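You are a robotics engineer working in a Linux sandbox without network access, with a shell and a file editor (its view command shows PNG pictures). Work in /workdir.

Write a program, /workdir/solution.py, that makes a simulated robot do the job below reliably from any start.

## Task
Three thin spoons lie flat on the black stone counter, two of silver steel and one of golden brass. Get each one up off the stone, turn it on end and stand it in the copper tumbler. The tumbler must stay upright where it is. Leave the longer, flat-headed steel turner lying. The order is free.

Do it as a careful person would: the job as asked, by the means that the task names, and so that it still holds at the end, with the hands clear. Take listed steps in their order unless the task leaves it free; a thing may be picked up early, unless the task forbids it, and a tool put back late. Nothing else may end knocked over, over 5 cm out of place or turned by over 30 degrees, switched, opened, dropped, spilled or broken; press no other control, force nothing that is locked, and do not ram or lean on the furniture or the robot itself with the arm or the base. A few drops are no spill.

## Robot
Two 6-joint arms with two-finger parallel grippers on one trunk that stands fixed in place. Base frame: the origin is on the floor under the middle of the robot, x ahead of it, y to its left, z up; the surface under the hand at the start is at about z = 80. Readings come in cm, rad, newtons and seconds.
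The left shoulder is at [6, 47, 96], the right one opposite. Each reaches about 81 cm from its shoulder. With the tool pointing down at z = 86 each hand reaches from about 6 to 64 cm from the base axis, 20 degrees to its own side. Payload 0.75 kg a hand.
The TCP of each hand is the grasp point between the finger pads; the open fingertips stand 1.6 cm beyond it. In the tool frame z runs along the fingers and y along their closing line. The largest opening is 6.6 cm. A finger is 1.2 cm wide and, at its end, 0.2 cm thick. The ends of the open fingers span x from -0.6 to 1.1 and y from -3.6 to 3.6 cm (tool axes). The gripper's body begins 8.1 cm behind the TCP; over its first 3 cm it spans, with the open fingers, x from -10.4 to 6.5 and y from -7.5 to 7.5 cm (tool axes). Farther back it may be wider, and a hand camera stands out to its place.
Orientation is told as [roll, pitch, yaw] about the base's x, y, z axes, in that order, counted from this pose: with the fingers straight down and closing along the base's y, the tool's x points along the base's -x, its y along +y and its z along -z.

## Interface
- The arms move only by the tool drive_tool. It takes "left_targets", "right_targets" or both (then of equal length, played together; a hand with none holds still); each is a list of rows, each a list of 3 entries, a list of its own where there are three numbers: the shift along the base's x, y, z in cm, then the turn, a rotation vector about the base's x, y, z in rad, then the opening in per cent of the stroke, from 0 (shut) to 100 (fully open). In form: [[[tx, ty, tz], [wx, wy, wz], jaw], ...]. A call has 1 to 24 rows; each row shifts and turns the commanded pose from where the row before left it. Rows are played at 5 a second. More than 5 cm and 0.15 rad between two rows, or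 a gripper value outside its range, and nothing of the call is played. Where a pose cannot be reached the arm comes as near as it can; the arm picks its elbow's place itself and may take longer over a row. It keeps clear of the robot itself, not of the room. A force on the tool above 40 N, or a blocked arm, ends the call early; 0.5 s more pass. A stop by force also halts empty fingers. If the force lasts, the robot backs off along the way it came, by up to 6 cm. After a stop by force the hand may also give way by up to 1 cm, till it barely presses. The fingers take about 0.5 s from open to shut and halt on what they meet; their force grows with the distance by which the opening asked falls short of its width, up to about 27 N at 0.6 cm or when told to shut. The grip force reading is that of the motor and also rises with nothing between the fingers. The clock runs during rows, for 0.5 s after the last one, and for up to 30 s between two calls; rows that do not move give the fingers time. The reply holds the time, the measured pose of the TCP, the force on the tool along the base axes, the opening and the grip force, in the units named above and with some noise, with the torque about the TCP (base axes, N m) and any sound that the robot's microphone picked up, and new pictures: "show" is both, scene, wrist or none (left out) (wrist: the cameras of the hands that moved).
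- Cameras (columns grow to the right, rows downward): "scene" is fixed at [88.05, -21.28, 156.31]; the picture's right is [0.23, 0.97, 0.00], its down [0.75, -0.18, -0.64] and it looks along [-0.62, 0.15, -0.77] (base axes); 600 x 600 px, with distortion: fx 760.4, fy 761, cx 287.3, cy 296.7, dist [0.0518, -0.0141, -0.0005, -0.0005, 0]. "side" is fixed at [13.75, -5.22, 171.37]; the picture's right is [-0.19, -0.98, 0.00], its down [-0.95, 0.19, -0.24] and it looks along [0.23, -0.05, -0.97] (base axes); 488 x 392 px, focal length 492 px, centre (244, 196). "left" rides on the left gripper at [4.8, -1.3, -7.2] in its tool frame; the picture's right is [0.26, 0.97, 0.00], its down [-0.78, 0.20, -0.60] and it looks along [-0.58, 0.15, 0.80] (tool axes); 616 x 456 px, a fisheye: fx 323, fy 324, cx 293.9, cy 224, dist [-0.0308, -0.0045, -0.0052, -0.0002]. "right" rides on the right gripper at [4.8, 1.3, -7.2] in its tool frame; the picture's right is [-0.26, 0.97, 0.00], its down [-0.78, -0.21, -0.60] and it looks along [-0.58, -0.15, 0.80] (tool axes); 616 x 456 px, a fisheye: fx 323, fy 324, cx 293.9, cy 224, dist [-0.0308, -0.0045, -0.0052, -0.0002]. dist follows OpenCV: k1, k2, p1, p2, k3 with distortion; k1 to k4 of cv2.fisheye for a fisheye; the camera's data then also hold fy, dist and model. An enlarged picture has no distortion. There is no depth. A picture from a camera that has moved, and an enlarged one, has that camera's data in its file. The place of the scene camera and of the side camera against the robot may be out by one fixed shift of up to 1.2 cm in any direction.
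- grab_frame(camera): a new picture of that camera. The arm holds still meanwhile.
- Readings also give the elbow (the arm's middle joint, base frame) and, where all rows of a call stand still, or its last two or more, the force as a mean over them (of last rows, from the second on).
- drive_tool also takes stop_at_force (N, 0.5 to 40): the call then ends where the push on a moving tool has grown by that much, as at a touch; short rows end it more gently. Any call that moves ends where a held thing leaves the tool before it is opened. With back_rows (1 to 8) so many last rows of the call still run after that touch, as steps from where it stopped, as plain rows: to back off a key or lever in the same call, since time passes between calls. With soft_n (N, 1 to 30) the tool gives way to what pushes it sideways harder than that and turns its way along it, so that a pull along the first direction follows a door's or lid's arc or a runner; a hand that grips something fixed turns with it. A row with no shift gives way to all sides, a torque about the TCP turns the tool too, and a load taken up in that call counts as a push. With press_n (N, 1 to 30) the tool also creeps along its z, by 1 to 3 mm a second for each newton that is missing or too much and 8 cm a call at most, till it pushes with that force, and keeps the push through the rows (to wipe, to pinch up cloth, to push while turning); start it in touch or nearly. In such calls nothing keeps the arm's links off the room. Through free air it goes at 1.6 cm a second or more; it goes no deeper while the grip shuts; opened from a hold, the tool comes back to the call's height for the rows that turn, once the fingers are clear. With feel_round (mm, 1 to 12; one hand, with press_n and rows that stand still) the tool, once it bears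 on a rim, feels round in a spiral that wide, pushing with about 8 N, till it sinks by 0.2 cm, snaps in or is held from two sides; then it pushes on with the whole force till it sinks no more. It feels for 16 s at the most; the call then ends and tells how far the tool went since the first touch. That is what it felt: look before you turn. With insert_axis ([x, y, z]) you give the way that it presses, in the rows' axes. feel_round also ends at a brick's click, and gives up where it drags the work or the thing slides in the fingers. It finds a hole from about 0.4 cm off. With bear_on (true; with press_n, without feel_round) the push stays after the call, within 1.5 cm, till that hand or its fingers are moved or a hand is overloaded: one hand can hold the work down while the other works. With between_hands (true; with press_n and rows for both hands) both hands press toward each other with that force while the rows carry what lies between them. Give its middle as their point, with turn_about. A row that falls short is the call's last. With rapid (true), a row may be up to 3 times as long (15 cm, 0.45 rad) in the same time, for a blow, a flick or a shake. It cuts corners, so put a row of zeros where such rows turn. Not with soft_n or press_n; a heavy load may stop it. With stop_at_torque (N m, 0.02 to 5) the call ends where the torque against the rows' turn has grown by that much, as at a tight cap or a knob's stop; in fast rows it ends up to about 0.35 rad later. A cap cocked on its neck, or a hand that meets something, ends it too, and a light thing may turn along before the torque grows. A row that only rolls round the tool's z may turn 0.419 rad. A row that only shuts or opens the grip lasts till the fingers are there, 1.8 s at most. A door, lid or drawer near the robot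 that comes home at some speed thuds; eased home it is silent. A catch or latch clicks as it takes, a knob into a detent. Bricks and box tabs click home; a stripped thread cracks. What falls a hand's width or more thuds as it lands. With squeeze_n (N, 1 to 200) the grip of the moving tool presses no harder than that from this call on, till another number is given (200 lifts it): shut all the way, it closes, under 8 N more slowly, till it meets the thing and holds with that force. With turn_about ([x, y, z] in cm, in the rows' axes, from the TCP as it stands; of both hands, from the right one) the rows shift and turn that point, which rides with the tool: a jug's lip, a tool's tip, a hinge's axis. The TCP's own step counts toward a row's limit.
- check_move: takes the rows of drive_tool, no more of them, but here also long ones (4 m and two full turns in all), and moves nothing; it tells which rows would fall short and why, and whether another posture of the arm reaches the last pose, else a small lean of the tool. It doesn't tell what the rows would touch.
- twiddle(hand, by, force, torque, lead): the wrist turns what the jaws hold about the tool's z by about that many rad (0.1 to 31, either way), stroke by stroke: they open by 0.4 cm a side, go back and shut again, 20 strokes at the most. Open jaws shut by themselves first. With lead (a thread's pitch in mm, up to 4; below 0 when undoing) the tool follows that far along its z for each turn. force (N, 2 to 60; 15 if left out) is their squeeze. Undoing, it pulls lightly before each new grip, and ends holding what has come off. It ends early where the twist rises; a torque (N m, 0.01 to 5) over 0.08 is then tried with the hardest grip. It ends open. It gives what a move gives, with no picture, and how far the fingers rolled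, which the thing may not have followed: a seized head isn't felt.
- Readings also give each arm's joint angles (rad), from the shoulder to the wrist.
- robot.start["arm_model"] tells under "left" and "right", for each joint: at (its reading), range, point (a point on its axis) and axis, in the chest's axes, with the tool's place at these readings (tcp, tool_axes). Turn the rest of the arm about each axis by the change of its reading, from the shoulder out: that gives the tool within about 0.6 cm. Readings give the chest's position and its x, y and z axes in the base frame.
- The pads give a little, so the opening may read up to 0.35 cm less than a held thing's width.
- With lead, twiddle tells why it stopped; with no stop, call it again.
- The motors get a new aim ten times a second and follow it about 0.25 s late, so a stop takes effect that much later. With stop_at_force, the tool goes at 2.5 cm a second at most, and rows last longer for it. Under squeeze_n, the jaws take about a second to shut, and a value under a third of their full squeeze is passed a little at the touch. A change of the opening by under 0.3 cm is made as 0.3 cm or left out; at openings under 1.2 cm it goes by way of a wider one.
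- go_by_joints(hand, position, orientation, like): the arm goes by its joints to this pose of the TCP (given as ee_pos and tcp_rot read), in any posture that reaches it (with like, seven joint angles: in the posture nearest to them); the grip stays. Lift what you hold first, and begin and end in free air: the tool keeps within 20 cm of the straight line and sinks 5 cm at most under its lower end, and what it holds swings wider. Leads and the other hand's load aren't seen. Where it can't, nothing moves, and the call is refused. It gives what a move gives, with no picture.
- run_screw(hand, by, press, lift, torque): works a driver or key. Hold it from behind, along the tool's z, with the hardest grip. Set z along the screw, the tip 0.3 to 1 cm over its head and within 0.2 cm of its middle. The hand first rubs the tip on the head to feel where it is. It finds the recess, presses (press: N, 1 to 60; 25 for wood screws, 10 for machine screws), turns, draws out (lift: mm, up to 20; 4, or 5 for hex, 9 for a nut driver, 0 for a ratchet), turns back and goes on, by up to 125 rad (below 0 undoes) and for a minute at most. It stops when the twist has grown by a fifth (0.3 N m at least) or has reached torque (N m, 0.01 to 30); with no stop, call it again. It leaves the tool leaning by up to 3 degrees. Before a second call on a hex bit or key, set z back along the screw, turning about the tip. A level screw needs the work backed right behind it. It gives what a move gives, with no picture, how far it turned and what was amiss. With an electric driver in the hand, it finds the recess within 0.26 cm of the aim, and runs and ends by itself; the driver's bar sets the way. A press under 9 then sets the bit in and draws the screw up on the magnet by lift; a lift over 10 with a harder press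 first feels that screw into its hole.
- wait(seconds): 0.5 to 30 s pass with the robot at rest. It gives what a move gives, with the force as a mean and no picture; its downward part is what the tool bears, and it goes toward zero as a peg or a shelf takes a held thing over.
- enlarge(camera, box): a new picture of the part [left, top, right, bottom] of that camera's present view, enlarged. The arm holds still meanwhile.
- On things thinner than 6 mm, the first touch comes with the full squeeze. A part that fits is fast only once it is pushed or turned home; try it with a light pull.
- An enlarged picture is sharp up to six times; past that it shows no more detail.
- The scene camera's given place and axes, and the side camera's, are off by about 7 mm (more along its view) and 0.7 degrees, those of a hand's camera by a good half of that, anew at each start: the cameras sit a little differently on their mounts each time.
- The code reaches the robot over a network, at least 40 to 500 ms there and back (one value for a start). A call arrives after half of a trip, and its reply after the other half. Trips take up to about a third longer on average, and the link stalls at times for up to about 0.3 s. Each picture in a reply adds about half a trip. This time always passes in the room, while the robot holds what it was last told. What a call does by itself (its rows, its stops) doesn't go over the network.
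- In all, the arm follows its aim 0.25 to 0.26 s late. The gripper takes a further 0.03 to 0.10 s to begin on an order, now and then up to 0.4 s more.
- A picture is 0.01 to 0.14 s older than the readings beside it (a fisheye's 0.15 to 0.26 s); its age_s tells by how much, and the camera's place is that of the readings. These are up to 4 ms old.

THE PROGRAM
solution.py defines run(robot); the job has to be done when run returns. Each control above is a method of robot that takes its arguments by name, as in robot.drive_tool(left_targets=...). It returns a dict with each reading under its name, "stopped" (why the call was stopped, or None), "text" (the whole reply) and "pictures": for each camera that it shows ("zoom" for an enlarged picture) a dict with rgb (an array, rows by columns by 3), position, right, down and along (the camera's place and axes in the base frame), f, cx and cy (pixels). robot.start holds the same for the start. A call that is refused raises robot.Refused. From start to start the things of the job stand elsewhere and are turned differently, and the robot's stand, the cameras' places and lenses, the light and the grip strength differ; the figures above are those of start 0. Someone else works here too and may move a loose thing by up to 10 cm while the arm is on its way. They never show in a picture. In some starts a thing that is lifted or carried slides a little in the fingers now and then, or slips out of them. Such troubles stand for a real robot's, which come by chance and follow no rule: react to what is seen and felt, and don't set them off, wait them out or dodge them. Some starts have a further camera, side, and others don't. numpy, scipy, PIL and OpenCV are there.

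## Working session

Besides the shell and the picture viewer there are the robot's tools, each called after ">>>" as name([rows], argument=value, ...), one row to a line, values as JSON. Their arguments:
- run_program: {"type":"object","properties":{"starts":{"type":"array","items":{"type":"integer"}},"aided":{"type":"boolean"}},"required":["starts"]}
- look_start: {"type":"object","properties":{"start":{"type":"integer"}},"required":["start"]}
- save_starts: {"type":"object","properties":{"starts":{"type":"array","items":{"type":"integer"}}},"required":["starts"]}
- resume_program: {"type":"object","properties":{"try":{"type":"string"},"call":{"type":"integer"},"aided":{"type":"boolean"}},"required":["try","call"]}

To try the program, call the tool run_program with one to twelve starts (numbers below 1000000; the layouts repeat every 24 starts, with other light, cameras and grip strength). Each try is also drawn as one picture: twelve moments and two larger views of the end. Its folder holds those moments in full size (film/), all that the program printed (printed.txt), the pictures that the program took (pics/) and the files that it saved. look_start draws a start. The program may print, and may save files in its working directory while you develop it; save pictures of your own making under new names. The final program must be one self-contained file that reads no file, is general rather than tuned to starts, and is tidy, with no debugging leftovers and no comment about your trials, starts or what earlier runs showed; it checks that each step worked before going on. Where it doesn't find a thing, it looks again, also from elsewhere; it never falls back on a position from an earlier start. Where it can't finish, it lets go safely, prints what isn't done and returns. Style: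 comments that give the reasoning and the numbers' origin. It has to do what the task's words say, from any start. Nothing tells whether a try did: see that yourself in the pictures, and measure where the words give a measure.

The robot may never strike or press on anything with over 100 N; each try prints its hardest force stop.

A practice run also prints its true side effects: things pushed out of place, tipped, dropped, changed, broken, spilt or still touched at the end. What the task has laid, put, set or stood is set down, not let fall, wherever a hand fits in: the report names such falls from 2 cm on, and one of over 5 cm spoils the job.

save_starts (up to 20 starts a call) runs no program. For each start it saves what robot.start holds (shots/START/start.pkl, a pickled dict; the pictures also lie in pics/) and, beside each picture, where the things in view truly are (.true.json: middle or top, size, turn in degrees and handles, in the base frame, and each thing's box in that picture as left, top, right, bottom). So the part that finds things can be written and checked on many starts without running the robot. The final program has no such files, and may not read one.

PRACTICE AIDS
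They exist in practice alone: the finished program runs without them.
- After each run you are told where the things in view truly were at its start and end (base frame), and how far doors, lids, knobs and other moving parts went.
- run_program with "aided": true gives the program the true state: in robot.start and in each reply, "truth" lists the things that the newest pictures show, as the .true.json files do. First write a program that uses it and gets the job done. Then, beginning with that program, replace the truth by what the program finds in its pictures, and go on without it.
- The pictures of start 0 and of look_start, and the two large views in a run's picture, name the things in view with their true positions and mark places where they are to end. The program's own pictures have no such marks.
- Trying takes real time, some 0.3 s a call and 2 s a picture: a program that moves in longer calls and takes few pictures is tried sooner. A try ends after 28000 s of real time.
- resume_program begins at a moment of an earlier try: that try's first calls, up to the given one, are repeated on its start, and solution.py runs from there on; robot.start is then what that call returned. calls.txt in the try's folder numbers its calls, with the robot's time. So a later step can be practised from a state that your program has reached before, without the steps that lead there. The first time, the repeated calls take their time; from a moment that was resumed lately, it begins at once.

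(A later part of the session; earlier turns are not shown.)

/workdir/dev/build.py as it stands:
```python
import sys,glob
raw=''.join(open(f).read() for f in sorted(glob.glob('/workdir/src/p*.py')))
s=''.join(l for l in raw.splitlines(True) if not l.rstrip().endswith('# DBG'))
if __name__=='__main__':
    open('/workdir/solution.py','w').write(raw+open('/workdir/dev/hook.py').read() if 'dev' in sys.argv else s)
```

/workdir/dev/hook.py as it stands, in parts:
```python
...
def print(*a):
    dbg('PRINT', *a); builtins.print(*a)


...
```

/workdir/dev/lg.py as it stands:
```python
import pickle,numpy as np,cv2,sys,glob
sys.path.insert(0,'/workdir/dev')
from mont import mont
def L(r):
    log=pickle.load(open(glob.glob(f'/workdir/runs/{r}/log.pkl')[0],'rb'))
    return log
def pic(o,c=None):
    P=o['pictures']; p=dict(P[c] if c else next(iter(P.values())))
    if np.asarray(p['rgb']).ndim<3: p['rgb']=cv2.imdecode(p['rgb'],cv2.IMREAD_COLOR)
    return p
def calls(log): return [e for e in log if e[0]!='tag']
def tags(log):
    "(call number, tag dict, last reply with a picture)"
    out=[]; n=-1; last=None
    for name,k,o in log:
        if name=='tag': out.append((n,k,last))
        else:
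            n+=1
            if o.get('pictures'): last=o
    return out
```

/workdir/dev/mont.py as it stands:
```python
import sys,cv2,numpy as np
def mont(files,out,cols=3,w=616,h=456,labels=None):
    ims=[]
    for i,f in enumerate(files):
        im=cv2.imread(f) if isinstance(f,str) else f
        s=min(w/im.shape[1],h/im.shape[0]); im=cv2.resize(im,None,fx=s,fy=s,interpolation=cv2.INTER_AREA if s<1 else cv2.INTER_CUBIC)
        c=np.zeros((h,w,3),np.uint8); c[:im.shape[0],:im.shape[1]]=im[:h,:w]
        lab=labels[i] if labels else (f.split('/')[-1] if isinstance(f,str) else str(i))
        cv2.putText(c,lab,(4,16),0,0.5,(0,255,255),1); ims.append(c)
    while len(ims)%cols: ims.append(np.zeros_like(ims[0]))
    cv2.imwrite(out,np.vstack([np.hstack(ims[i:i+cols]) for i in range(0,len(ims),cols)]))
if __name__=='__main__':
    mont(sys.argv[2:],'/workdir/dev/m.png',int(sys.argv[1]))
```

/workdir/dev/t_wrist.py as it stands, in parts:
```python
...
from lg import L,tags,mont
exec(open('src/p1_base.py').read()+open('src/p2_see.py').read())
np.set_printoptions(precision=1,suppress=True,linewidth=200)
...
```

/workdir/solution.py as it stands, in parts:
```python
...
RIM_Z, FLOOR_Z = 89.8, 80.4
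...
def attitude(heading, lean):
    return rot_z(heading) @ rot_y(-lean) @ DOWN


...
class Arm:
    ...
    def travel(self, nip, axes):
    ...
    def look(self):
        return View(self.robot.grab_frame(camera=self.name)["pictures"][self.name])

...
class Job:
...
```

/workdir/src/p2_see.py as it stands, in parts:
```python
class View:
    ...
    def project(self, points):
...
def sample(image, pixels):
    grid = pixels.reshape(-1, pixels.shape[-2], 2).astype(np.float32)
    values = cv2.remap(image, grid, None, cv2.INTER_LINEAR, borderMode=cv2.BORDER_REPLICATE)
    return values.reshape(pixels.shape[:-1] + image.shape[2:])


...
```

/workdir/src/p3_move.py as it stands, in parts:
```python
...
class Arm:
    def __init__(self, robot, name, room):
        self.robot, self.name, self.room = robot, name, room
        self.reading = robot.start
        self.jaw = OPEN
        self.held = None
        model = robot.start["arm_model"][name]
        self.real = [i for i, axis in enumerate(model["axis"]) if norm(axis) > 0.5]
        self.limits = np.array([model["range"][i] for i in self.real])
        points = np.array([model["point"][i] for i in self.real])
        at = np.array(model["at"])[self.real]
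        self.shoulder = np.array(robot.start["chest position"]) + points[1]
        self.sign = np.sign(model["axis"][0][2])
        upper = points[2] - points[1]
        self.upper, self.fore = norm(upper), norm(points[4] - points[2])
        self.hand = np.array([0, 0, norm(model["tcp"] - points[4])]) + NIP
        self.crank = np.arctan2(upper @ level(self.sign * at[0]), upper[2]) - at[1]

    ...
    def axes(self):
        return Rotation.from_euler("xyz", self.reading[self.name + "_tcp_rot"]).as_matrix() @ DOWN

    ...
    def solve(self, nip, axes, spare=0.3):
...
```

```bash
cd /workdir && python3 dev/build.py dev && cat >> solution.py <<'EOF'


def _run(robot):
    job = Job(robot)
    job.room.rim = np.array([t for t in robot.start["truth"] if t["name"] == "copper tumbler"][0]["centre"][:2] + [RIM_Z])
    arm = job.arms[1]
    arm.travel(np.array([33, -46, 115.0]), attitude(0, 0.65))
    arm.look()
EOF
```

```text
(no output)
```

>>> run_program(starts=[21,20,12,9,19,3,22,0,10,18], aided=true)

```text
start 21: the program ran to its end; ended at 3 s after 2 calls; force stops 0; side effects: none; picture: runs/009_start21/film.png
truly, at the start (base frame, cm): steel spoon middle [39.8, 32.3, 80.2], turned -43.0 degrees; tumbler top [29.1, -7.6, 80.4], turned 124.0 degrees; brass spoon middle [44.9, -27.9, 80.2], turned 113.0 degrees; steel spoon middle [61.7, 16.0, 80.2], turned -143.0 degrees; copper tumbler middle [29.0, -7.5, 84.9], turned 124.0 degrees
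truly, at the end (base frame, cm): steel spoon middle [39.8, 32.3, 80.2], turned -43.0 degrees; tumbler top [29.1, -7.6, 80.4], turned 124.0 degrees; brass spoon middle [44.9, -27.9, 80.2], turned 113.0 degrees; steel spoon middle [61.7, 16.0, 80.2], turned -143.0 degrees; copper tumbler middle [29.0, -7.5, 84.9], turned 124.0 degrees; big burner knob middle [49.5, -60.0, 86.2], turned to 0.0 degrees (shut 0.0, open 180.0); back burner knob middle [49.5, -71.5, 86.2], turned to 0.0 degrees (shut 0.0, open 180.0)
truly, parts that move: big burner knob turns from 0 (shut) to 180 (open) degrees: 0 at the start, 0 to 0 on the way, 0 at the end; back burner knob turns from 0 (shut) to 180 (open) degrees: 0 at the start, 0 to 0 on the way, 0 at the end

start 20: the program ran to its end; ended at 4 s after 2 calls; force stops 0; side effects: none; picture: runs/009_start20/film.png
truly, at the start (base frame, cm): steel spoon middle [47.5, 20.2, 80.2], turned -9.0 degrees; tumbler top [29.0, -4.3, 80.4], turned -13.0 degrees; brass spoon middle [38.3, -40.3, 80.2], turned -68.0 degrees; steel spoon middle [52.0, 8.7, 80.2], turned -172.0 degrees; copper tumbler middle [29.1, -4.3, 84.9], turned -13.0 degrees; steel turner middle [65.0, -16.2, 80.1], turned -90.0 degrees
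truly, at the end (base frame, cm): steel spoon middle [47.5, 20.2, 80.2], turned -9.0 degrees; brass spoon middle [38.3, -40.3, 80.2], turned -68.0 degrees; steel spoon middle [52.0, 8.7, 80.2], turned -172.0 degrees; copper tumbler middle [29.1, -4.3, 84.9], turned -13.0 degrees

start 12: the program ran to its end; ended at 3 s after 2 calls; force stops 0; side effects: none; picture: runs/009_start12/film.png
truly, at the start (base frame, cm): steel spoon middle [54.6, 14.1, 80.2], turned -95.0 degrees; tumbler top [35.9, 4.0, 80.4], turned -117.0 degrees; brass spoon middle [49.8, -27.7, 80.2], turned 108.0 degrees; steel spoon middle [65.0, 19.6, 80.2], turned 118.0 degrees; copper tumbler middle [35.9, 3.9, 84.9], turned -117.0 degrees; steel turner middle [70.0, -12.1, 80.1], turned -90.0 degrees; sink side top drawer middle [51.6, 0.5, 61.4], slid to 0.0 (shut 0.0, open 36.8)
truly, at the end (base frame, cm): steel spoon middle [54.6, 14.1, 80.2], turned -95.0 degrees; tumbler top [35.9, 4.0, 80.4], turned -117.0 degrees; brass spoon middle [49.8, -27.7, 80.2], turned 108.0 degrees; steel spoon middle [65.0, 19.6, 80.2], turned 118.0 degrees; copper tumbler middle [35.9, 3.9, 84.9], turned -117.0 degrees
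truly, parts that move: sink side top drawer slides from 0 (shut) to 368 (open) mm: 0 at the start, 0 to 0 on the way, 0 at the end

start 9: the program ran to its end; ended at 4 s after 2 calls; force stops 0; side effects: none; picture: runs/009_start9/film.png
truly, at the start (base frame, cm): steel spoon middle [35.1, 14.8, 80.2], turned 137.0 degrees; tumbler top [32.3, -17.9, 80.4], turned 103.0 degrees; brass spoon middle [53.3, -30.6, 80.2], turned 49.0 degrees; steel spoon middle [50.8, 18.2, 80.2], turned -105.0 degrees; copper tumbler middle [32.3, -17.8, 84.9], turned 103.0 degrees
truly, at the end (base frame, cm): steel spoon middle [35.1, 14.8, 80.2], turned 137.0 degrees; tumbler top [32.3, -17.9, 80.4], turned 103.0 degrees; brass spoon middle [53.3, -30.6, 80.2], turned 49.0 degrees; steel spoon middle [50.8, 18.2, 80.2], turned -105.0 degrees; copper tumbler middle [32.3, -17.8, 84.9], turned 103.0 degrees

start 19: the program ran to its end; ended at 7 s after 3 calls; force stops 0; side effects: none; picture: runs/009_start19/film.png
truly, at the start (base frame, cm): steel spoon middle [50.6, 44.5, 80.2], turned -43.0 degrees; tumbler top [38.4, 16.1, 80.4], turned -109.0 degrees; brass spoon middle [30.8, -10.1, 80.2], turned 141.0 degrees; steel spoon middle [57.9, 29.3, 80.2], turned 66.0 degrees; copper tumbler middle [38.4, 16.0, 84.9], turned -109.0 degrees; steel turner middle [65.0, 7.5, 80.1], turned -90.0 degrees; sink side top drawer middle [46.6, 10.5, 61.4], slid to 0.0 (shut 0.0, open 36.8)
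truly, at the end (base frame, cm): steel spoon middle [50.6, 44.5, 80.2], turned -43.0 degrees; tumbler top [38.4, 16.1, 80.4], turned -109.0 degrees; brass spoon middle [30.8, -10.1, 80.2], turned 141.0 degrees; steel spoon middle [57.9, 29.3, 80.2], turned 66.0 degrees; copper tumbler middle [38.4, 16.0, 84.9], turned -109.0 degrees
truly, parts that move: sink side top drawer slides from 0 (shut) to 368 (open) mm: 0 at the start, 0 to 0 on the way, 0 at the end

start 3: the program ran to its end; ended at 4 s after 2 calls; force stops 0; side effects: none; picture: runs/009_start3/film.png
truly, at the start (base frame, cm): steel spoon middle [39.4, 25.1, 80.2], turned -95.0 degrees; tumbler top [46.4, 5.1, 80.4], turned 11.0 degrees; brass spoon middle [47.5, -12.5, 80.2], turned 175.0 degrees; steel spoon middle [56.7, 22.3, 80.2], turned -169.0 degrees; copper tumbler middle [46.5, 5.1, 84.9], turned 11.0 degrees; steel turner middle [65.0, 2.1, 80.1], turned -90.0 degrees
truly, at the end (base frame, cm): steel spoon middle [39.4, 25.1, 80.2], turned -95.0 degrees; tumbler top [46.4, 5.1, 80.4], turned 11.0 degrees; brass spoon middle [47.5, -12.5, 80.2], turned 175.0 degrees; steel spoon middle [56.7, 22.3, 80.2], turned -169.0 degrees; copper tumbler middle [46.5, 5.1, 84.9], turned 11.0 degrees; steel turner middle [65.0, 2.1, 80.1], turned -90.0 degrees

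start 22: the program ran to its end; ended at 7 s after 3 calls; force stops 0; side effects: none; picture: runs/009_start22/film.png
truly, at the start (base frame, cm): steel spoon middle [42.5, 34.7, 80.2], turned 13.0 degrees; tumbler top [39.4, 2.4, 80.4], turned -39.0 degrees; brass spoon middle [40.5, -31.2, 80.2], turned 39.0 degrees; steel spoon middle [62.5, 26.2, 80.2], turned 69.0 degrees; copper tumbler middle [39.5, 2.3, 84.9], turned -39.0 degrees; steel turner middle [74.3, -10.0, 80.1], turned -90.0 degrees
truly, at the end (base frame, cm): steel spoon middle [42.5, 34.7, 80.2], turned 13.0 degrees; tumbler top [39.4, 2.4, 80.4], turned -39.0 degrees; brass spoon middle [40.5, -31.2, 80.2], turned 39.0 degrees; steel spoon middle [62.5, 26.2, 80.2], turned 69.0 degrees; copper tumbler middle [39.5, 2.3, 84.9], turned -39.0 degrees

start 0: the program ran to its end; ended at 3 s after 2 calls; force stops 0; side effects: none; picture: runs/009_start0/film.png
truly, at the start (base frame, cm): steel spoon middle [36.3, 3.5, 80.2], turned 88.0 degrees; tumbler top [48.9, -13.6, 80.4], turned -74.0 degrees; brass spoon middle [38.5, -31.6, 80.2], turned 40.0 degrees; steel spoon middle [55.4, 7.5, 80.2], turned 175.0 degrees; copper tumbler middle [48.9, -13.7, 84.9], turned -74.0 degrees; steel turner middle [65.0, -28.9, 80.1], turned -90.0 degrees; sink side top drawer middle [46.6, 5.5, 61.4], slid to 0.0 (shut 0.0, open 36.8)
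truly, at the end (base frame, cm): steel spoon middle [36.3, 3.5, 80.2], turned 88.0 degrees; tumbler top [48.9, -13.6, 80.4], turned -74.0 degrees; brass spoon middle [38.5, -31.6, 80.2], turned 40.0 degrees; steel spoon middle [55.4, 7.5, 80.2], turned 175.0 degrees; copper tumbler middle [48.9, -13.7, 84.9], turned -74.0 degrees; sink side top drawer middle [46.6, 5.5, 61.4], slid to 0.0 (shut 0.0, open 36.8)
truly, parts that move: sink side top drawer slides from 0 (shut) to 368 (open) mm: 0 at the start, 0 to 0 on the way, 0 at the end

start 10: the program ran to its end; ended at 8 s after 3 calls; force stops 0; side effects: none; picture: runs/009_start10/film.png
truly, at the start (base frame, cm): steel spoon middle [40.8, 32.9, 80.2], turned -149.0 degrees; tumbler top [45.4, 1.3, 80.4], turned 102.0 degrees; brass spoon middle [58.2, -8.5, 80.2], turned -134.0 degrees; steel spoon middle [57.2, 29.6, 80.2], turned 23.0 degrees; copper tumbler middle [45.4, 1.4, 84.9], turned 102.0 degrees; steel turner middle [70.0, -0.9, 80.1], turned -90.0 degrees
truly, at the end (base frame, cm): steel spoon middle [40.8, 32.9, 80.2], turned -149.0 degrees; tumbler top [45.4, 1.3, 80.4], turned 102.0 degrees; brass spoon middle [58.2, -8.5, 80.2], turned -134.0 degrees; steel spoon middle [57.2, 29.6, 80.2], turned 23.0 degrees; copper tumbler middle [45.4, 1.4, 84.9], turned 102.0 degrees

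start 18: the program ran to its end; ended at 3 s after 2 calls; force stops 0; side effects: none; picture: runs/009_start18/film.png
truly, at the start (base frame, cm): steel spoon middle [34.8, 7.0, 80.2], turned 51.0 degrees; tumbler top [44.8, -14.2, 80.4], turned 153.0 degrees; brass spoon middle [39.2, -30.7, 80.2], turned -41.0 degrees; steel spoon middle [55.5, 9.3, 80.2], turned -78.0 degrees; copper tumbler middle [44.7, -14.2, 84.9], turned 153.0 degrees; steel turner middle [70.0, -18.5, 80.1], turned -90.0 degrees
truly, at the end (base frame, cm): steel spoon middle [34.8, 7.0, 80.2], turned 51.0 degrees; tumbler top [44.8, -14.2, 80.4], turned 153.0 degrees; brass spoon middle [39.2, -30.7, 80.2], turned -41.0 degrees; steel spoon middle [55.5, 9.3, 80.2], turned -78.0 degrees; copper tumbler middle [44.7, -14.2, 84.9], turned 153.0 degrees
```

```bash
cd /workdir && cat > /tmp/st2.py <<'EOF'
import sys,os; sys.path.insert(0,'/workdir/dev')
from lg import *
from build import s as SRC
exec(SRC)
ims=[];lab=[]
for r in sorted(glob.glob('runs/009*')):
    r=os.path.basename(r); v=View(pic(calls(L(r))[-1][2]))
    x,y=np.meshgrid(np.arange(30,100,.25),np.arange(-10,-80,-.25)); P=np.stack([x,y,0*x+88],-1)
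    px=v.project(P); im=sample(v.rgb,px)
    im=np.ascontiguousarray(im[...,::-1]).astype(np.uint8)
    for k in range(0,280,40):
        im[k,::4]=(0,0,255); im[::4,k]=(0,0,255)
    ims.append(im); lab.append(r)
mont(ims,'/workdir/dev/m.png',5,280,280,lab)
EOF
python3 /tmp/st2.py
```

```text
(no output)
```

View /workdir/dev/m.png

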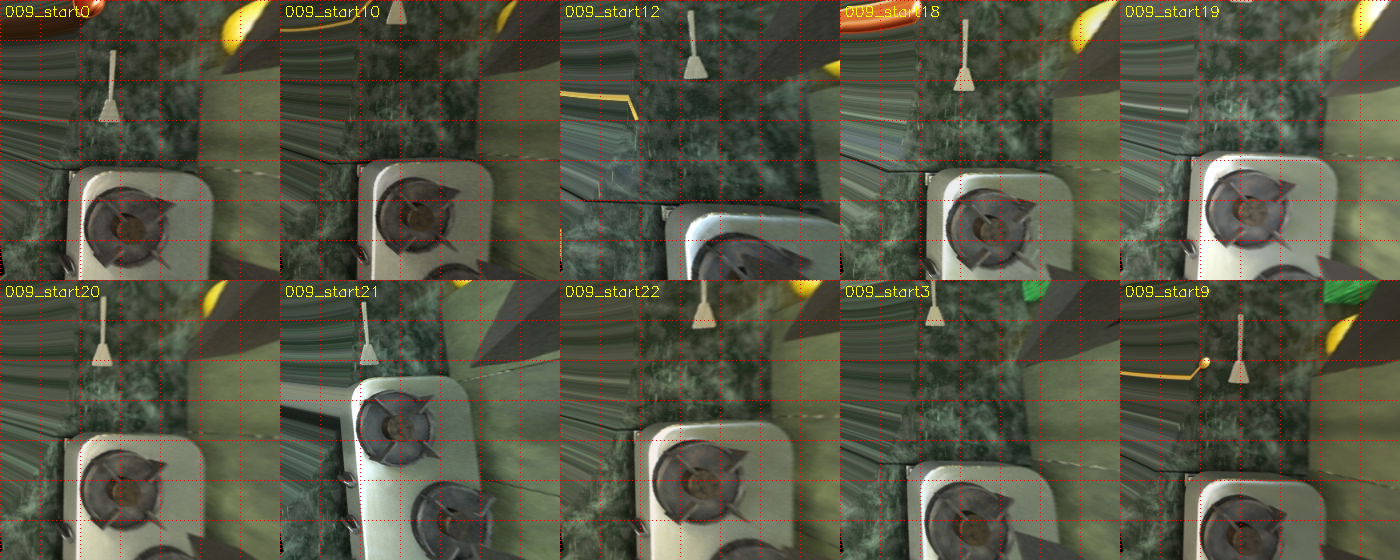

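```bash
cd /workdir && cp -r src dev/src_v1 && cat > src/p1_base.py <<'EOF'
"""Stand the three spoons in the copper tumbler.

For each spoon:
1. With both arms parked, the fixed cameras tell roughly where the spoons and the tumbler are.
2. An arm and a grip are chosen that reach both. A spoon that no arm can take from behind its
   handle is first shifted to a bare place where one can.
3. The empty hand measures the tumbler with its own camera, in the posture it will come back to.
4. The fingertips go down to the stone on both sides of the handle's end and pinch it.
5. The hand turns the spoon bowl down, lowers it to the tumbler's floor and lets go.

The arms are soft and their readings are some millimetres and degrees off. So all that must be
exact is measured by the hand's own camera from close by, where those errors cancel. A step that
fails raises Trouble; the job then puts down what it holds, looks again and plans anew.

Lengths are in cm, angles in rad and forces in N; places are in the base frame.
"""
from collections import namedtuple
from itertools import product

import cv2
import numpy as np
from scipy.spatial.transform import Rotation

# Sizes of the things, as their outlines measure in the pictures.
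STEEL, BRASS = 15.55, 17.55     # lengths of the two kinds of spoon
BOWL_A, BOWL_B = 1.95, 1.5      # half the length and half the width of a bowl
HANDLE_THICK = 0.3
RIM_R = 3.7                     # outer radius of the tumbler's rim
STONE_Z = 80.0                  # the counter's top, as the task gives it
RIM_Z = STONE_Z + 9.8
DEPTH = 9.4                     # from the rim down to the tumbler's floor
STOVE_Z = STONE_Z + 8.0         # the stove's steel top; its grates stand 5 cm higher

UP = np.array([0.0, 0.0, 1.0])


class Trouble(Exception):
    """A step did not work."""


def rot(vector):
    return Rotation.from_rotvec(vector).as_matrix()


def rot_vector(matrix):
    return Rotation.from_matrix(matrix).as_rotvec()


def rot_z(angle):
    c, s = np.cos(angle), np.sin(angle)
    return np.array([[c, -s, 0], [s, c, 0], [0, 0, 1.0]])


def rot_y(angle):
    c, s = np.cos(angle), np.sin(angle)
    return np.array([[c, 0, s], [0, 1.0, 0], [-s, 0, c]])


def level(yaw):
    """The level unit vector with this heading."""
    return np.array([np.cos(yaw), np.sin(yaw), 0.0])


def wrap(angle):
    return (angle + np.pi) % (2 * np.pi) - np.pi


def norm(vectors):
    return np.linalg.norm(vectors, axis=-1)


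def gap_between(one, other):
    """The least level distance between two sets of points."""
    return norm(np.atleast_2d(one)[:, None, :2] - np.atleast_2d(other)[None, :, :2]).min()


class Spoon:
    """A spoon's pose: the top of its handle's end, and axes with x to the bowl and z out of its hollow."""

    END, SIDES, BOWL = slice(0, 6), slice(6, 38), slice(38, 60)     # the parts of outline()

    def __init__(self, end, axes, length):
        self.end, self.axes, self.length = end, axes, length

    @classmethod
    def lying(cls, point, along, yaw, length):
        """A spoon flat on the stone that has this point so far along it."""
        return cls(np.append(point[:2], STONE_Z + HANDLE_THICK) - along * level(yaw), rot_z(yaw), length)

    def at(self, along):
        return self.end + np.multiply.outer(along, self.axes[:, 0])

    @property
    def middle(self):
        return self.at(self.length / 2)

    @property
    def tip(self):
        return self.at(self.length)

    @property
    def spine(self):
        return self.at(np.linspace(0, self.length, 16))

    @property
    def yaw(self):
        return np.arctan2(self.axes[1, 0], self.axes[0, 0])

    def moved(self, shift=0, turn=np.eye(3), pivot=np.zeros(3)):
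        return Spoon(pivot + turn @ (self.end - pivot) + shift, turn @ self.axes, self.length)

    def nudged(self, change, pivot=np.zeros(3)):
        """Shifted by change[:3] and turned by change[3:], both in its own axes."""
        return self.moved(self.axes @ change[:3], rot(self.axes @ change[3:]), pivot)

    def levelled(self, pivot):
        """A lying spoon that looks tilted shows the hand's angle error: undo that about the hand."""
        return self.moved(0, rot_z(self.yaw) @ self.axes.T, pivot)

    def bowl_outline(self, angles):
        """Points and tangents of the bowl's edge, which is 0.2 cm above the handle; angle 0 is the tip."""
        c, s = np.cos(angles), np.sin(angles)
        points = np.c_[self.length - BOWL_A * (1 - c), BOWL_B * s, 0 * c + 0.2]
        return self.end + points @ self.axes.T, np.c_[-BOWL_A * s, BOWL_B * c, 0 * c] @ self.axes.T

    def outline(self):
        """Points and tangents all round; the handle tapers from 0.95 cm at its end to 0.53 at the neck."""
        t = np.linspace(0.03, 0.97, 16)
        side = np.c_[t * (self.length - 2 * BOWL_A), 0.475 - 0.21 * t, 0 * t]
        end = np.c_[np.zeros(6), np.linspace(-0.3, 0.3, 6), np.zeros(6)]
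        points = self.end + np.vstack([end, side, side * [1, -1, 1]]) @ self.axes.T
        tangents = np.repeat([[0, -1, 0], [-1, 0, 0], [1, 0, 0]], [6, 16, 16], axis=0) @ self.axes.T
        bowl_points, bowl_tangents = self.bowl_outline(np.linspace(-2.75, 2.75, 22))
        return np.vstack([points, bowl_points]), np.vstack([tangents, bowl_tangents])
EOF
cat > src/p2_see.py <<'EOF'


# ---------------------------------------------------------------------------------------------
# Seeing. There is no depth, so known outlines are laid over the picture at known heights.
# ---------------------------------------------------------------------------------------------

CELL = 0.2      # the grid of the views from above: four or five cells across a handle


class View:
    """A picture with its camera's model."""

    def __init__(self, picture):
        self.rgb = np.asarray(picture["rgb"], np.float32)
        self.red = np.ascontiguousarray(self.rgb[..., 0])   # steel and brass on green-black stone
        self.ruddy = self.red - self.rgb[..., 1]            # copper on anything else
        self.eye = np.array(picture["position"], float)
        u, _, vt = np.linalg.svd(np.array([picture[k] for k in ("right", "down", "along")], float))
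        self.axes = u @ vt                                  # the given axes, made exactly square
        self.focal = np.array([picture["f"], picture.get("fy") or picture["f"]])
        self.centre = np.array([picture["cx"], picture["cy"]])
        self.dist = picture.get("dist")
        self.fisheye = picture.get("model") == "fisheye"

    def project(self, points):
        """The pixels of points, by OpenCV's lens models, capped where those would fold back."""
        x, y, z = np.moveaxis((points - self.eye) @ self.axes.T, -1, 0)
        if self.fisheye:
            radius = np.hypot(x, y) + 1e-9
            angle = np.arctan2(radius, z)
            gain = angle * np.polyval([*self.dist[::-1], 1], np.minimum(angle, 1.3) ** 2) / radius
            x, y = x * gain, y * gain
        else:
            x, y = x / np.maximum(z, 1e-3), y / np.maximum(z, 1e-3)
            if self.dist is not None:
                k1, k2, p1, p2, k3 = self.dist
                r2 = np.minimum(x * x + y * y, 1.0)
                gain = np.polyval([k3, k2, k1, 1], r2)
                x, y = (x * gain + 2 * p1 * x * y + p2 * (r2 + 2 * x * x),
                        y * gain + 2 * p2 * x * y + p1 * (r2 + 2 * y * y))
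        return np.stack([x, y], -1) * self.focal + self.centre

    def shows(self, points):
        pixels = self.project(points)
        return np.all((pixels > 3) & (pixels < np.array(self.red.shape[::-1]) - 4), axis=-1)

    def brightness(self, points):
        """The logarithm of the red at these points, so that differences hold in any light."""
        return np.log(sample(self.red, self.project(points)) + 10)


def sample(image, pixels):
    grid = pixels.reshape(-1, pixels.shape[-2], 2).astype(np.float32)
    values = cv2.remap(image, grid, None, cv2.INTER_LINEAR, borderMode=cv2.BORDER_REPLICATE)
    return values.reshape(pixels.shape[:-1] + image.shape[2:])


def plane_grid(middle, half, z):
    steps = np.arange(-half, half, CELL)
    x, y = np.meshgrid(middle[0] + steps, middle[1] + steps)
    return np.stack([x, y, np.full_like(x, z)], -1)


def shifted(image, offset):
    """A view from above whose cells hold what lies at this offset from them."""
    return np.roll(image, (-round(offset[1] / CELL), -round(offset[0] / CELL)), (0, 1))


def peaks(score, least, most):
    """The best cells that are the highest within 2 cm."""
    tops = np.nonzero((score == cv2.dilate(score, np.ones((21, 21)))) & (score > least))
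    return sorted(zip(*tops), key=lambda cell: -score[cell])[:most]


def edge_frames(view, points, tangents):
    """Pixels of outline points, the outward normals there and the pixels per cm."""
    pixels = view.project(points)
    along = view.project(points + 0.01 * tangents) - pixels
    normals = np.stack([-along[..., 1], along[..., 0]], -1) / (norm(along)[..., None] + 1e-9)
    return pixels, normals, view.focal[0] / norm(points - view.eye)


def fit_edges(view, image, contrast, shape, sigma, reaches):
    """Draw the outline shape(change) onto edges that are brighter inside by about this contrast.

    sigma is the doubt in each part of the change. Each round seeks the edges within one of the
    reaches (cm) and solves weighted least squares, in which hidden or stray points lose their say.
    Returns the change, and for each point whether it lies on an edge, within 1 mm or a pixel.
    """
    sigma = np.asarray(sigma, float)
    guess = np.zeros(len(sigma))
    for reach in reaches:
        pixels, normals, scale = edge_frames(view, *shape(guess * sigma))
        window = np.maximum(reach * scale, 2.0)[:, None]
        offsets = window * np.linspace(-1, 1, 31)
        probes = pixels[:, None] + offsets[..., None] * normals[:, None]
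        gap = normals[:, None] * np.maximum(window[..., None] / 12, 1.0)
        strength = (sample(image, probes - gap) - sample(image, probes + gap)) / contrast
        best = np.argmax(strength * (1 - 0.4 * (offsets / window) ** 2), axis=1)    # near edges first
        rows = np.arange(len(best))
        miss, found = offsets[rows, best], strength[rows, best]
        slopes = np.stack([np.sum((view.project(shape((guess + step) * sigma)[0]) - pixels) * normals, -1)
                           for step in 1e-3 * np.eye(len(sigma))], 1) / 1e-3
        step = np.zeros(len(sigma))
        for spread in (1.0, 0.5, 0.3):
            stray = (miss - slopes @ step) / (spread * window[:, 0])
            weighted = slopes.T * (np.clip(found, 0, 1) / (1 + stray ** 2) / 2) ** 2    # edges good to 2 px
            step = np.linalg.solve(weighted @ slopes + np.eye(len(sigma)), weighted @ miss - guess)
        guess += step
    seen = (found > 0.5) & (np.abs(miss - slopes @ step) < np.maximum(0.1 * scale, 1.0))
    return guess * sigma, seen


def fit_spoon(view, spoon, pivot, sigma, reaches=(0.9, 0.6, 0.4, 0.25, 0.15, 0.15)):
    """The spoon fitted to the picture; 24 grey levels is more than most veins of the stone have."""
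    change, seen = fit_edges(view, view.red, 24, lambda c: spoon.nudged(c, pivot).outline(), sigma, reaches)
    return spoon.nudged(change, pivot), seen


def bowl_guesses(view, middle, half, yaws, tilt, pivot):
    """Places and headings of bright ovals with a thin bright line behind them, seen from above."""
    plane = plane_grid(middle, half, STONE_Z + HANDLE_THICK)
    top = cv2.GaussianBlur(view.brightness(pivot + (plane - pivot) @ tilt.T), (0, 0), 1.0)
    ring = [(BOWL_A * np.cos(a), BOWL_B * np.sin(a)) for a in np.linspace(-2.4, 2.4, 7)]

    def contrast(step):
        return np.maximum(step, -0.2) / (0.4 + np.abs(step))    # saturates, so that a glint counts little

    best, best_yaw = np.full_like(top, -1), np.zeros_like(top)
    for yaw in yaws:
        def at(image, along, across):
            return shifted(image, rot_z(yaw) @ [along, across, 0])

        ridge = contrast(top - np.maximum(at(top, 0, 1), at(top, 0, -1)))
        handle = sum(at(ridge, -d, 0) for d in range(3, 13)) / 10
        bowl = sum(contrast(at(top, 0.65 * u, 0.65 * v) - at(top, 1.3 * u, 1.3 * v)) for u, v in ring) / 7
        score = np.minimum(handle, bowl) + 0.25 * (handle + bowl)
        best_yaw[score > best] = yaw
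        best = np.maximum(best, score)
    return [(plane[cell], float(best_yaw[cell])) for cell in peaks(best, 0.25, 12)]


Sighting = namedtuple("Sighting", "spoon match sides")


def find_spoons(view, middle, half, yaws, nip=None):
    """Lying spoons with their bowls within half of middle, best first.

    sides is the share of the handle's edges that was found, match that times the bowl's share. The
    turner's head is no small oval, so its match stays at 0.5 or less. For a hand's camera give the
    nip: the stone may then look tilted about it by the wrist's error of up to 6 degrees.
    """
    if nip is None:
        tilts, sigma = [np.eye(3)], [1, 1, 1, 0.01, 0.01, 0.1]
    else:
        tilts, sigma = [rot(a * view.axes[0]) for a in (-0.08, -0.03, 0.03, 0.08)], [1, 1, 0.6, 0.04, 0.06, 0.1]
    about = view.eye if nip is None else nip
    found = []
    for tilt in tilts:
        for (bowl, yaw), length in product(bowl_guesses(view, middle, half, yaws, tilt, about), (STEEL, BRASS)):
            guess = Spoon.lying(bowl, length - BOWL_A, yaw, length).moved(0, tilt, about)
            spoon, seen = fit_spoon(view, guess, guess.middle if nip is None else nip, sigma)
            end, sides, bowl_share = (seen[part].mean() for part in (Spoon.END, Spoon.SIDES, Spoon.BOWL))
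            found.append(Sighting(spoon, sides * bowl_share * (0.8 + 0.2 * end), sides))    # the end tells the length
    distinct = []
    for sighting in sorted(found, key=lambda s: -s.match):
        if all(norm(sighting.spoon.middle - other.spoon.middle) > 3 for other in distinct):
            distinct.append(sighting)
    return distinct


def find_slide(view, spoon):
    """How far a held spoon has slid towards its bowl, or None if its handle's end is not to be seen.

    The handle's face is of one colour, so the first change on the way out from the fingers is its
    end, whatever lies behind it. That change is complete 1 mm beyond the end.
    """
    places = np.arange(1.3, -3, -0.05)
    points = spoon.at(places)[:, None] + np.outer(np.linspace(-0.2, 0.2, 5), spoon.axes[:, 1])
    colour = np.log(np.median(sample(view.rgb, view.project(points)), axis=1) + 20)
    changes = np.nonzero(np.abs(colour[3:] - colour[:-3]).max(axis=1) > 0.25)[0]
    return places[changes[0] + 3] - 0.1 if len(changes) else None


def find_sag(view, spoon, nip):
    """How far a spoon held over the tumbler has swung about the nip, or None if its bowl is hidden.

    Against the dark red inside, the bowl is paler; unlike the grey fingers it mirrors the copper,
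    and unlike the copper its green is over 0.6 of its red. A finger often hides most of the bowl,
    so a fifth of its lower edge has to do.
    """
    sags, shares = np.radians(np.arange(-4, 14, 0.5)), []
    for sag in sags:
        outline = spoon.nudged([0, 0, 0, 0, sag, 0], nip).bowl_outline(np.linspace(-1.7, 1.7, 40))
        pixels, normals, _ = edge_frames(view, *outline)
        red, green, _ = sample(view.rgb, pixels - 2 * normals).T
        beyond = sample(view.rgb, pixels + 2 * normals)[:, 1]
        paler = np.clip(5 * (green - beyond) / (green + beyond + 10), 0, 1)
        shares.append(np.mean(paler * (red > green + 8) * (green > 0.6 * red)))
    best = np.argmax(shares - 0.3 * np.abs(sags))
    return sags[best] if shares[best] > 0.2 else None


def fit_rim(view, centre, sigma, reaches):
    """The centre of the tumbler's rim fitted to the picture, and the share of the rim that was found."""
    a = np.linspace(0, 2 * np.pi, 60, endpoint=False)
    circle, tangents = RIM_R * np.c_[np.cos(a), np.sin(a), 0 * a], np.c_[-np.sin(a), np.cos(a), 0 * a]
    change, seen = fit_edges(view, view.ruddy, 20, lambda c: (centre + c + circle, tangents), sigma, reaches)
    return centre + change, seen.mean()


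def find_rim(view, middle, half, height_doubt):
    """The centre of the rim within half of middle, or None.

    Seen from above at its height, it is a copper ring with no copper round it. Brass and wood are
    less red and not round: they make under 0.4 of the full score and of the edge.
    """
    plane = plane_grid(middle, half + 5, RIM_Z)
    copper = np.clip(sample(view.ruddy / (view.red + view.rgb[..., 1] + 20), view.project(plane)) / 0.3, 0, 1)
    copper = cv2.GaussianBlur(copper, (0, 0), 1.0)
    score = np.zeros_like(copper)
    for out in map(level, np.linspace(0, 2 * np.pi, 24, endpoint=False)):
        inside = np.minimum(shifted(copper, (RIM_R - 1.4) * out) + 0.33, shifted(copper, (RIM_R - 0.5) * out))
        score += np.maximum(inside - shifted(copper, (RIM_R + 0.5) * out), 0) / 24
    score[norm(plane[..., :2] - middle[:2]) > half] = 0
    for cell in peaks(score, 0.4, 3):
        centre, share = fit_rim(view, plane[cell], [1, 1, height_doubt], (0.6, 0.4, 0.25, 0.15, 0.15))
        if share > 0.45:
            return centre
    return None


def find_stove_side(view):
    """The y of the stove's left side, or None.

    Going right along the counter, it is the first long straight step from stone to bright steel.
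    The stone is sampled 3 and 5 cm before it, past the stove's dark flank, and the line may slant
    by the camera's error.
    """
    xs, ys = np.arange(57.0, 77.0), np.arange(-20, -72, -0.5)
    steps = []
    for slant in np.linspace(-0.15, 0.15, 7):
        x, y = np.meshgrid(xs, ys)
        line = np.stack([x, y + slant * (x - xs[0]), np.full_like(x, STOVE_Z)], -1)
        steel, *stone = (view.brightness(line + [0, offset, 0]) for offset in (-1, 3, 5))
        steps.append(np.percentile(steel - np.maximum(*stone), 30, axis=1))
    steps = np.max(steps, axis=0)
    edges = np.nonzero(steps > max(0.25, 0.6 * steps.max()))[0]
    return ys[edges[0]] if len(edges) else None
EOF
cat > /tmp/st3.py <<'EOF'
import sys,os; sys.path.insert(0,'/workdir/dev')
from lg import *
exec(open('src/p1_base.py').read()+open('src/p2_see.py').read().replace("    edges = np.nonzero(steps","    print(steps.max().round(2),'before',steps[:max(np.argmax(steps > max(0.25, 0.6 * steps.max()))-4,1)].max().round(2),end=' ')\n    edges = np.nonzero(steps"))
for r in sorted(glob.glob('runs/009*')):
    r=os.path.basename(r); v=View(pic(calls(L(r))[-1][2])); print(r,find_stove_side(v))
EOF
python3 /tmp/st3.py
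```

```text
0.79 before 0.02 009_start0 -51.0
0.79 before 0.08 009_start10 -49.0
0.94 before 0.21 009_start12 -61.0
0.71 before 0.09 009_start18 -51.5
0.73 before 0.13 009_start19 -47.0
0.79 before 0.06 009_start20 -47.5
0.37 before 0.01 009_start21 -33.5
0.75 before 0.08 009_start22 -44.5
0.79 before 0.01 009_start3 -55.0
0.85 before 0.06 009_start9 -58.0
```

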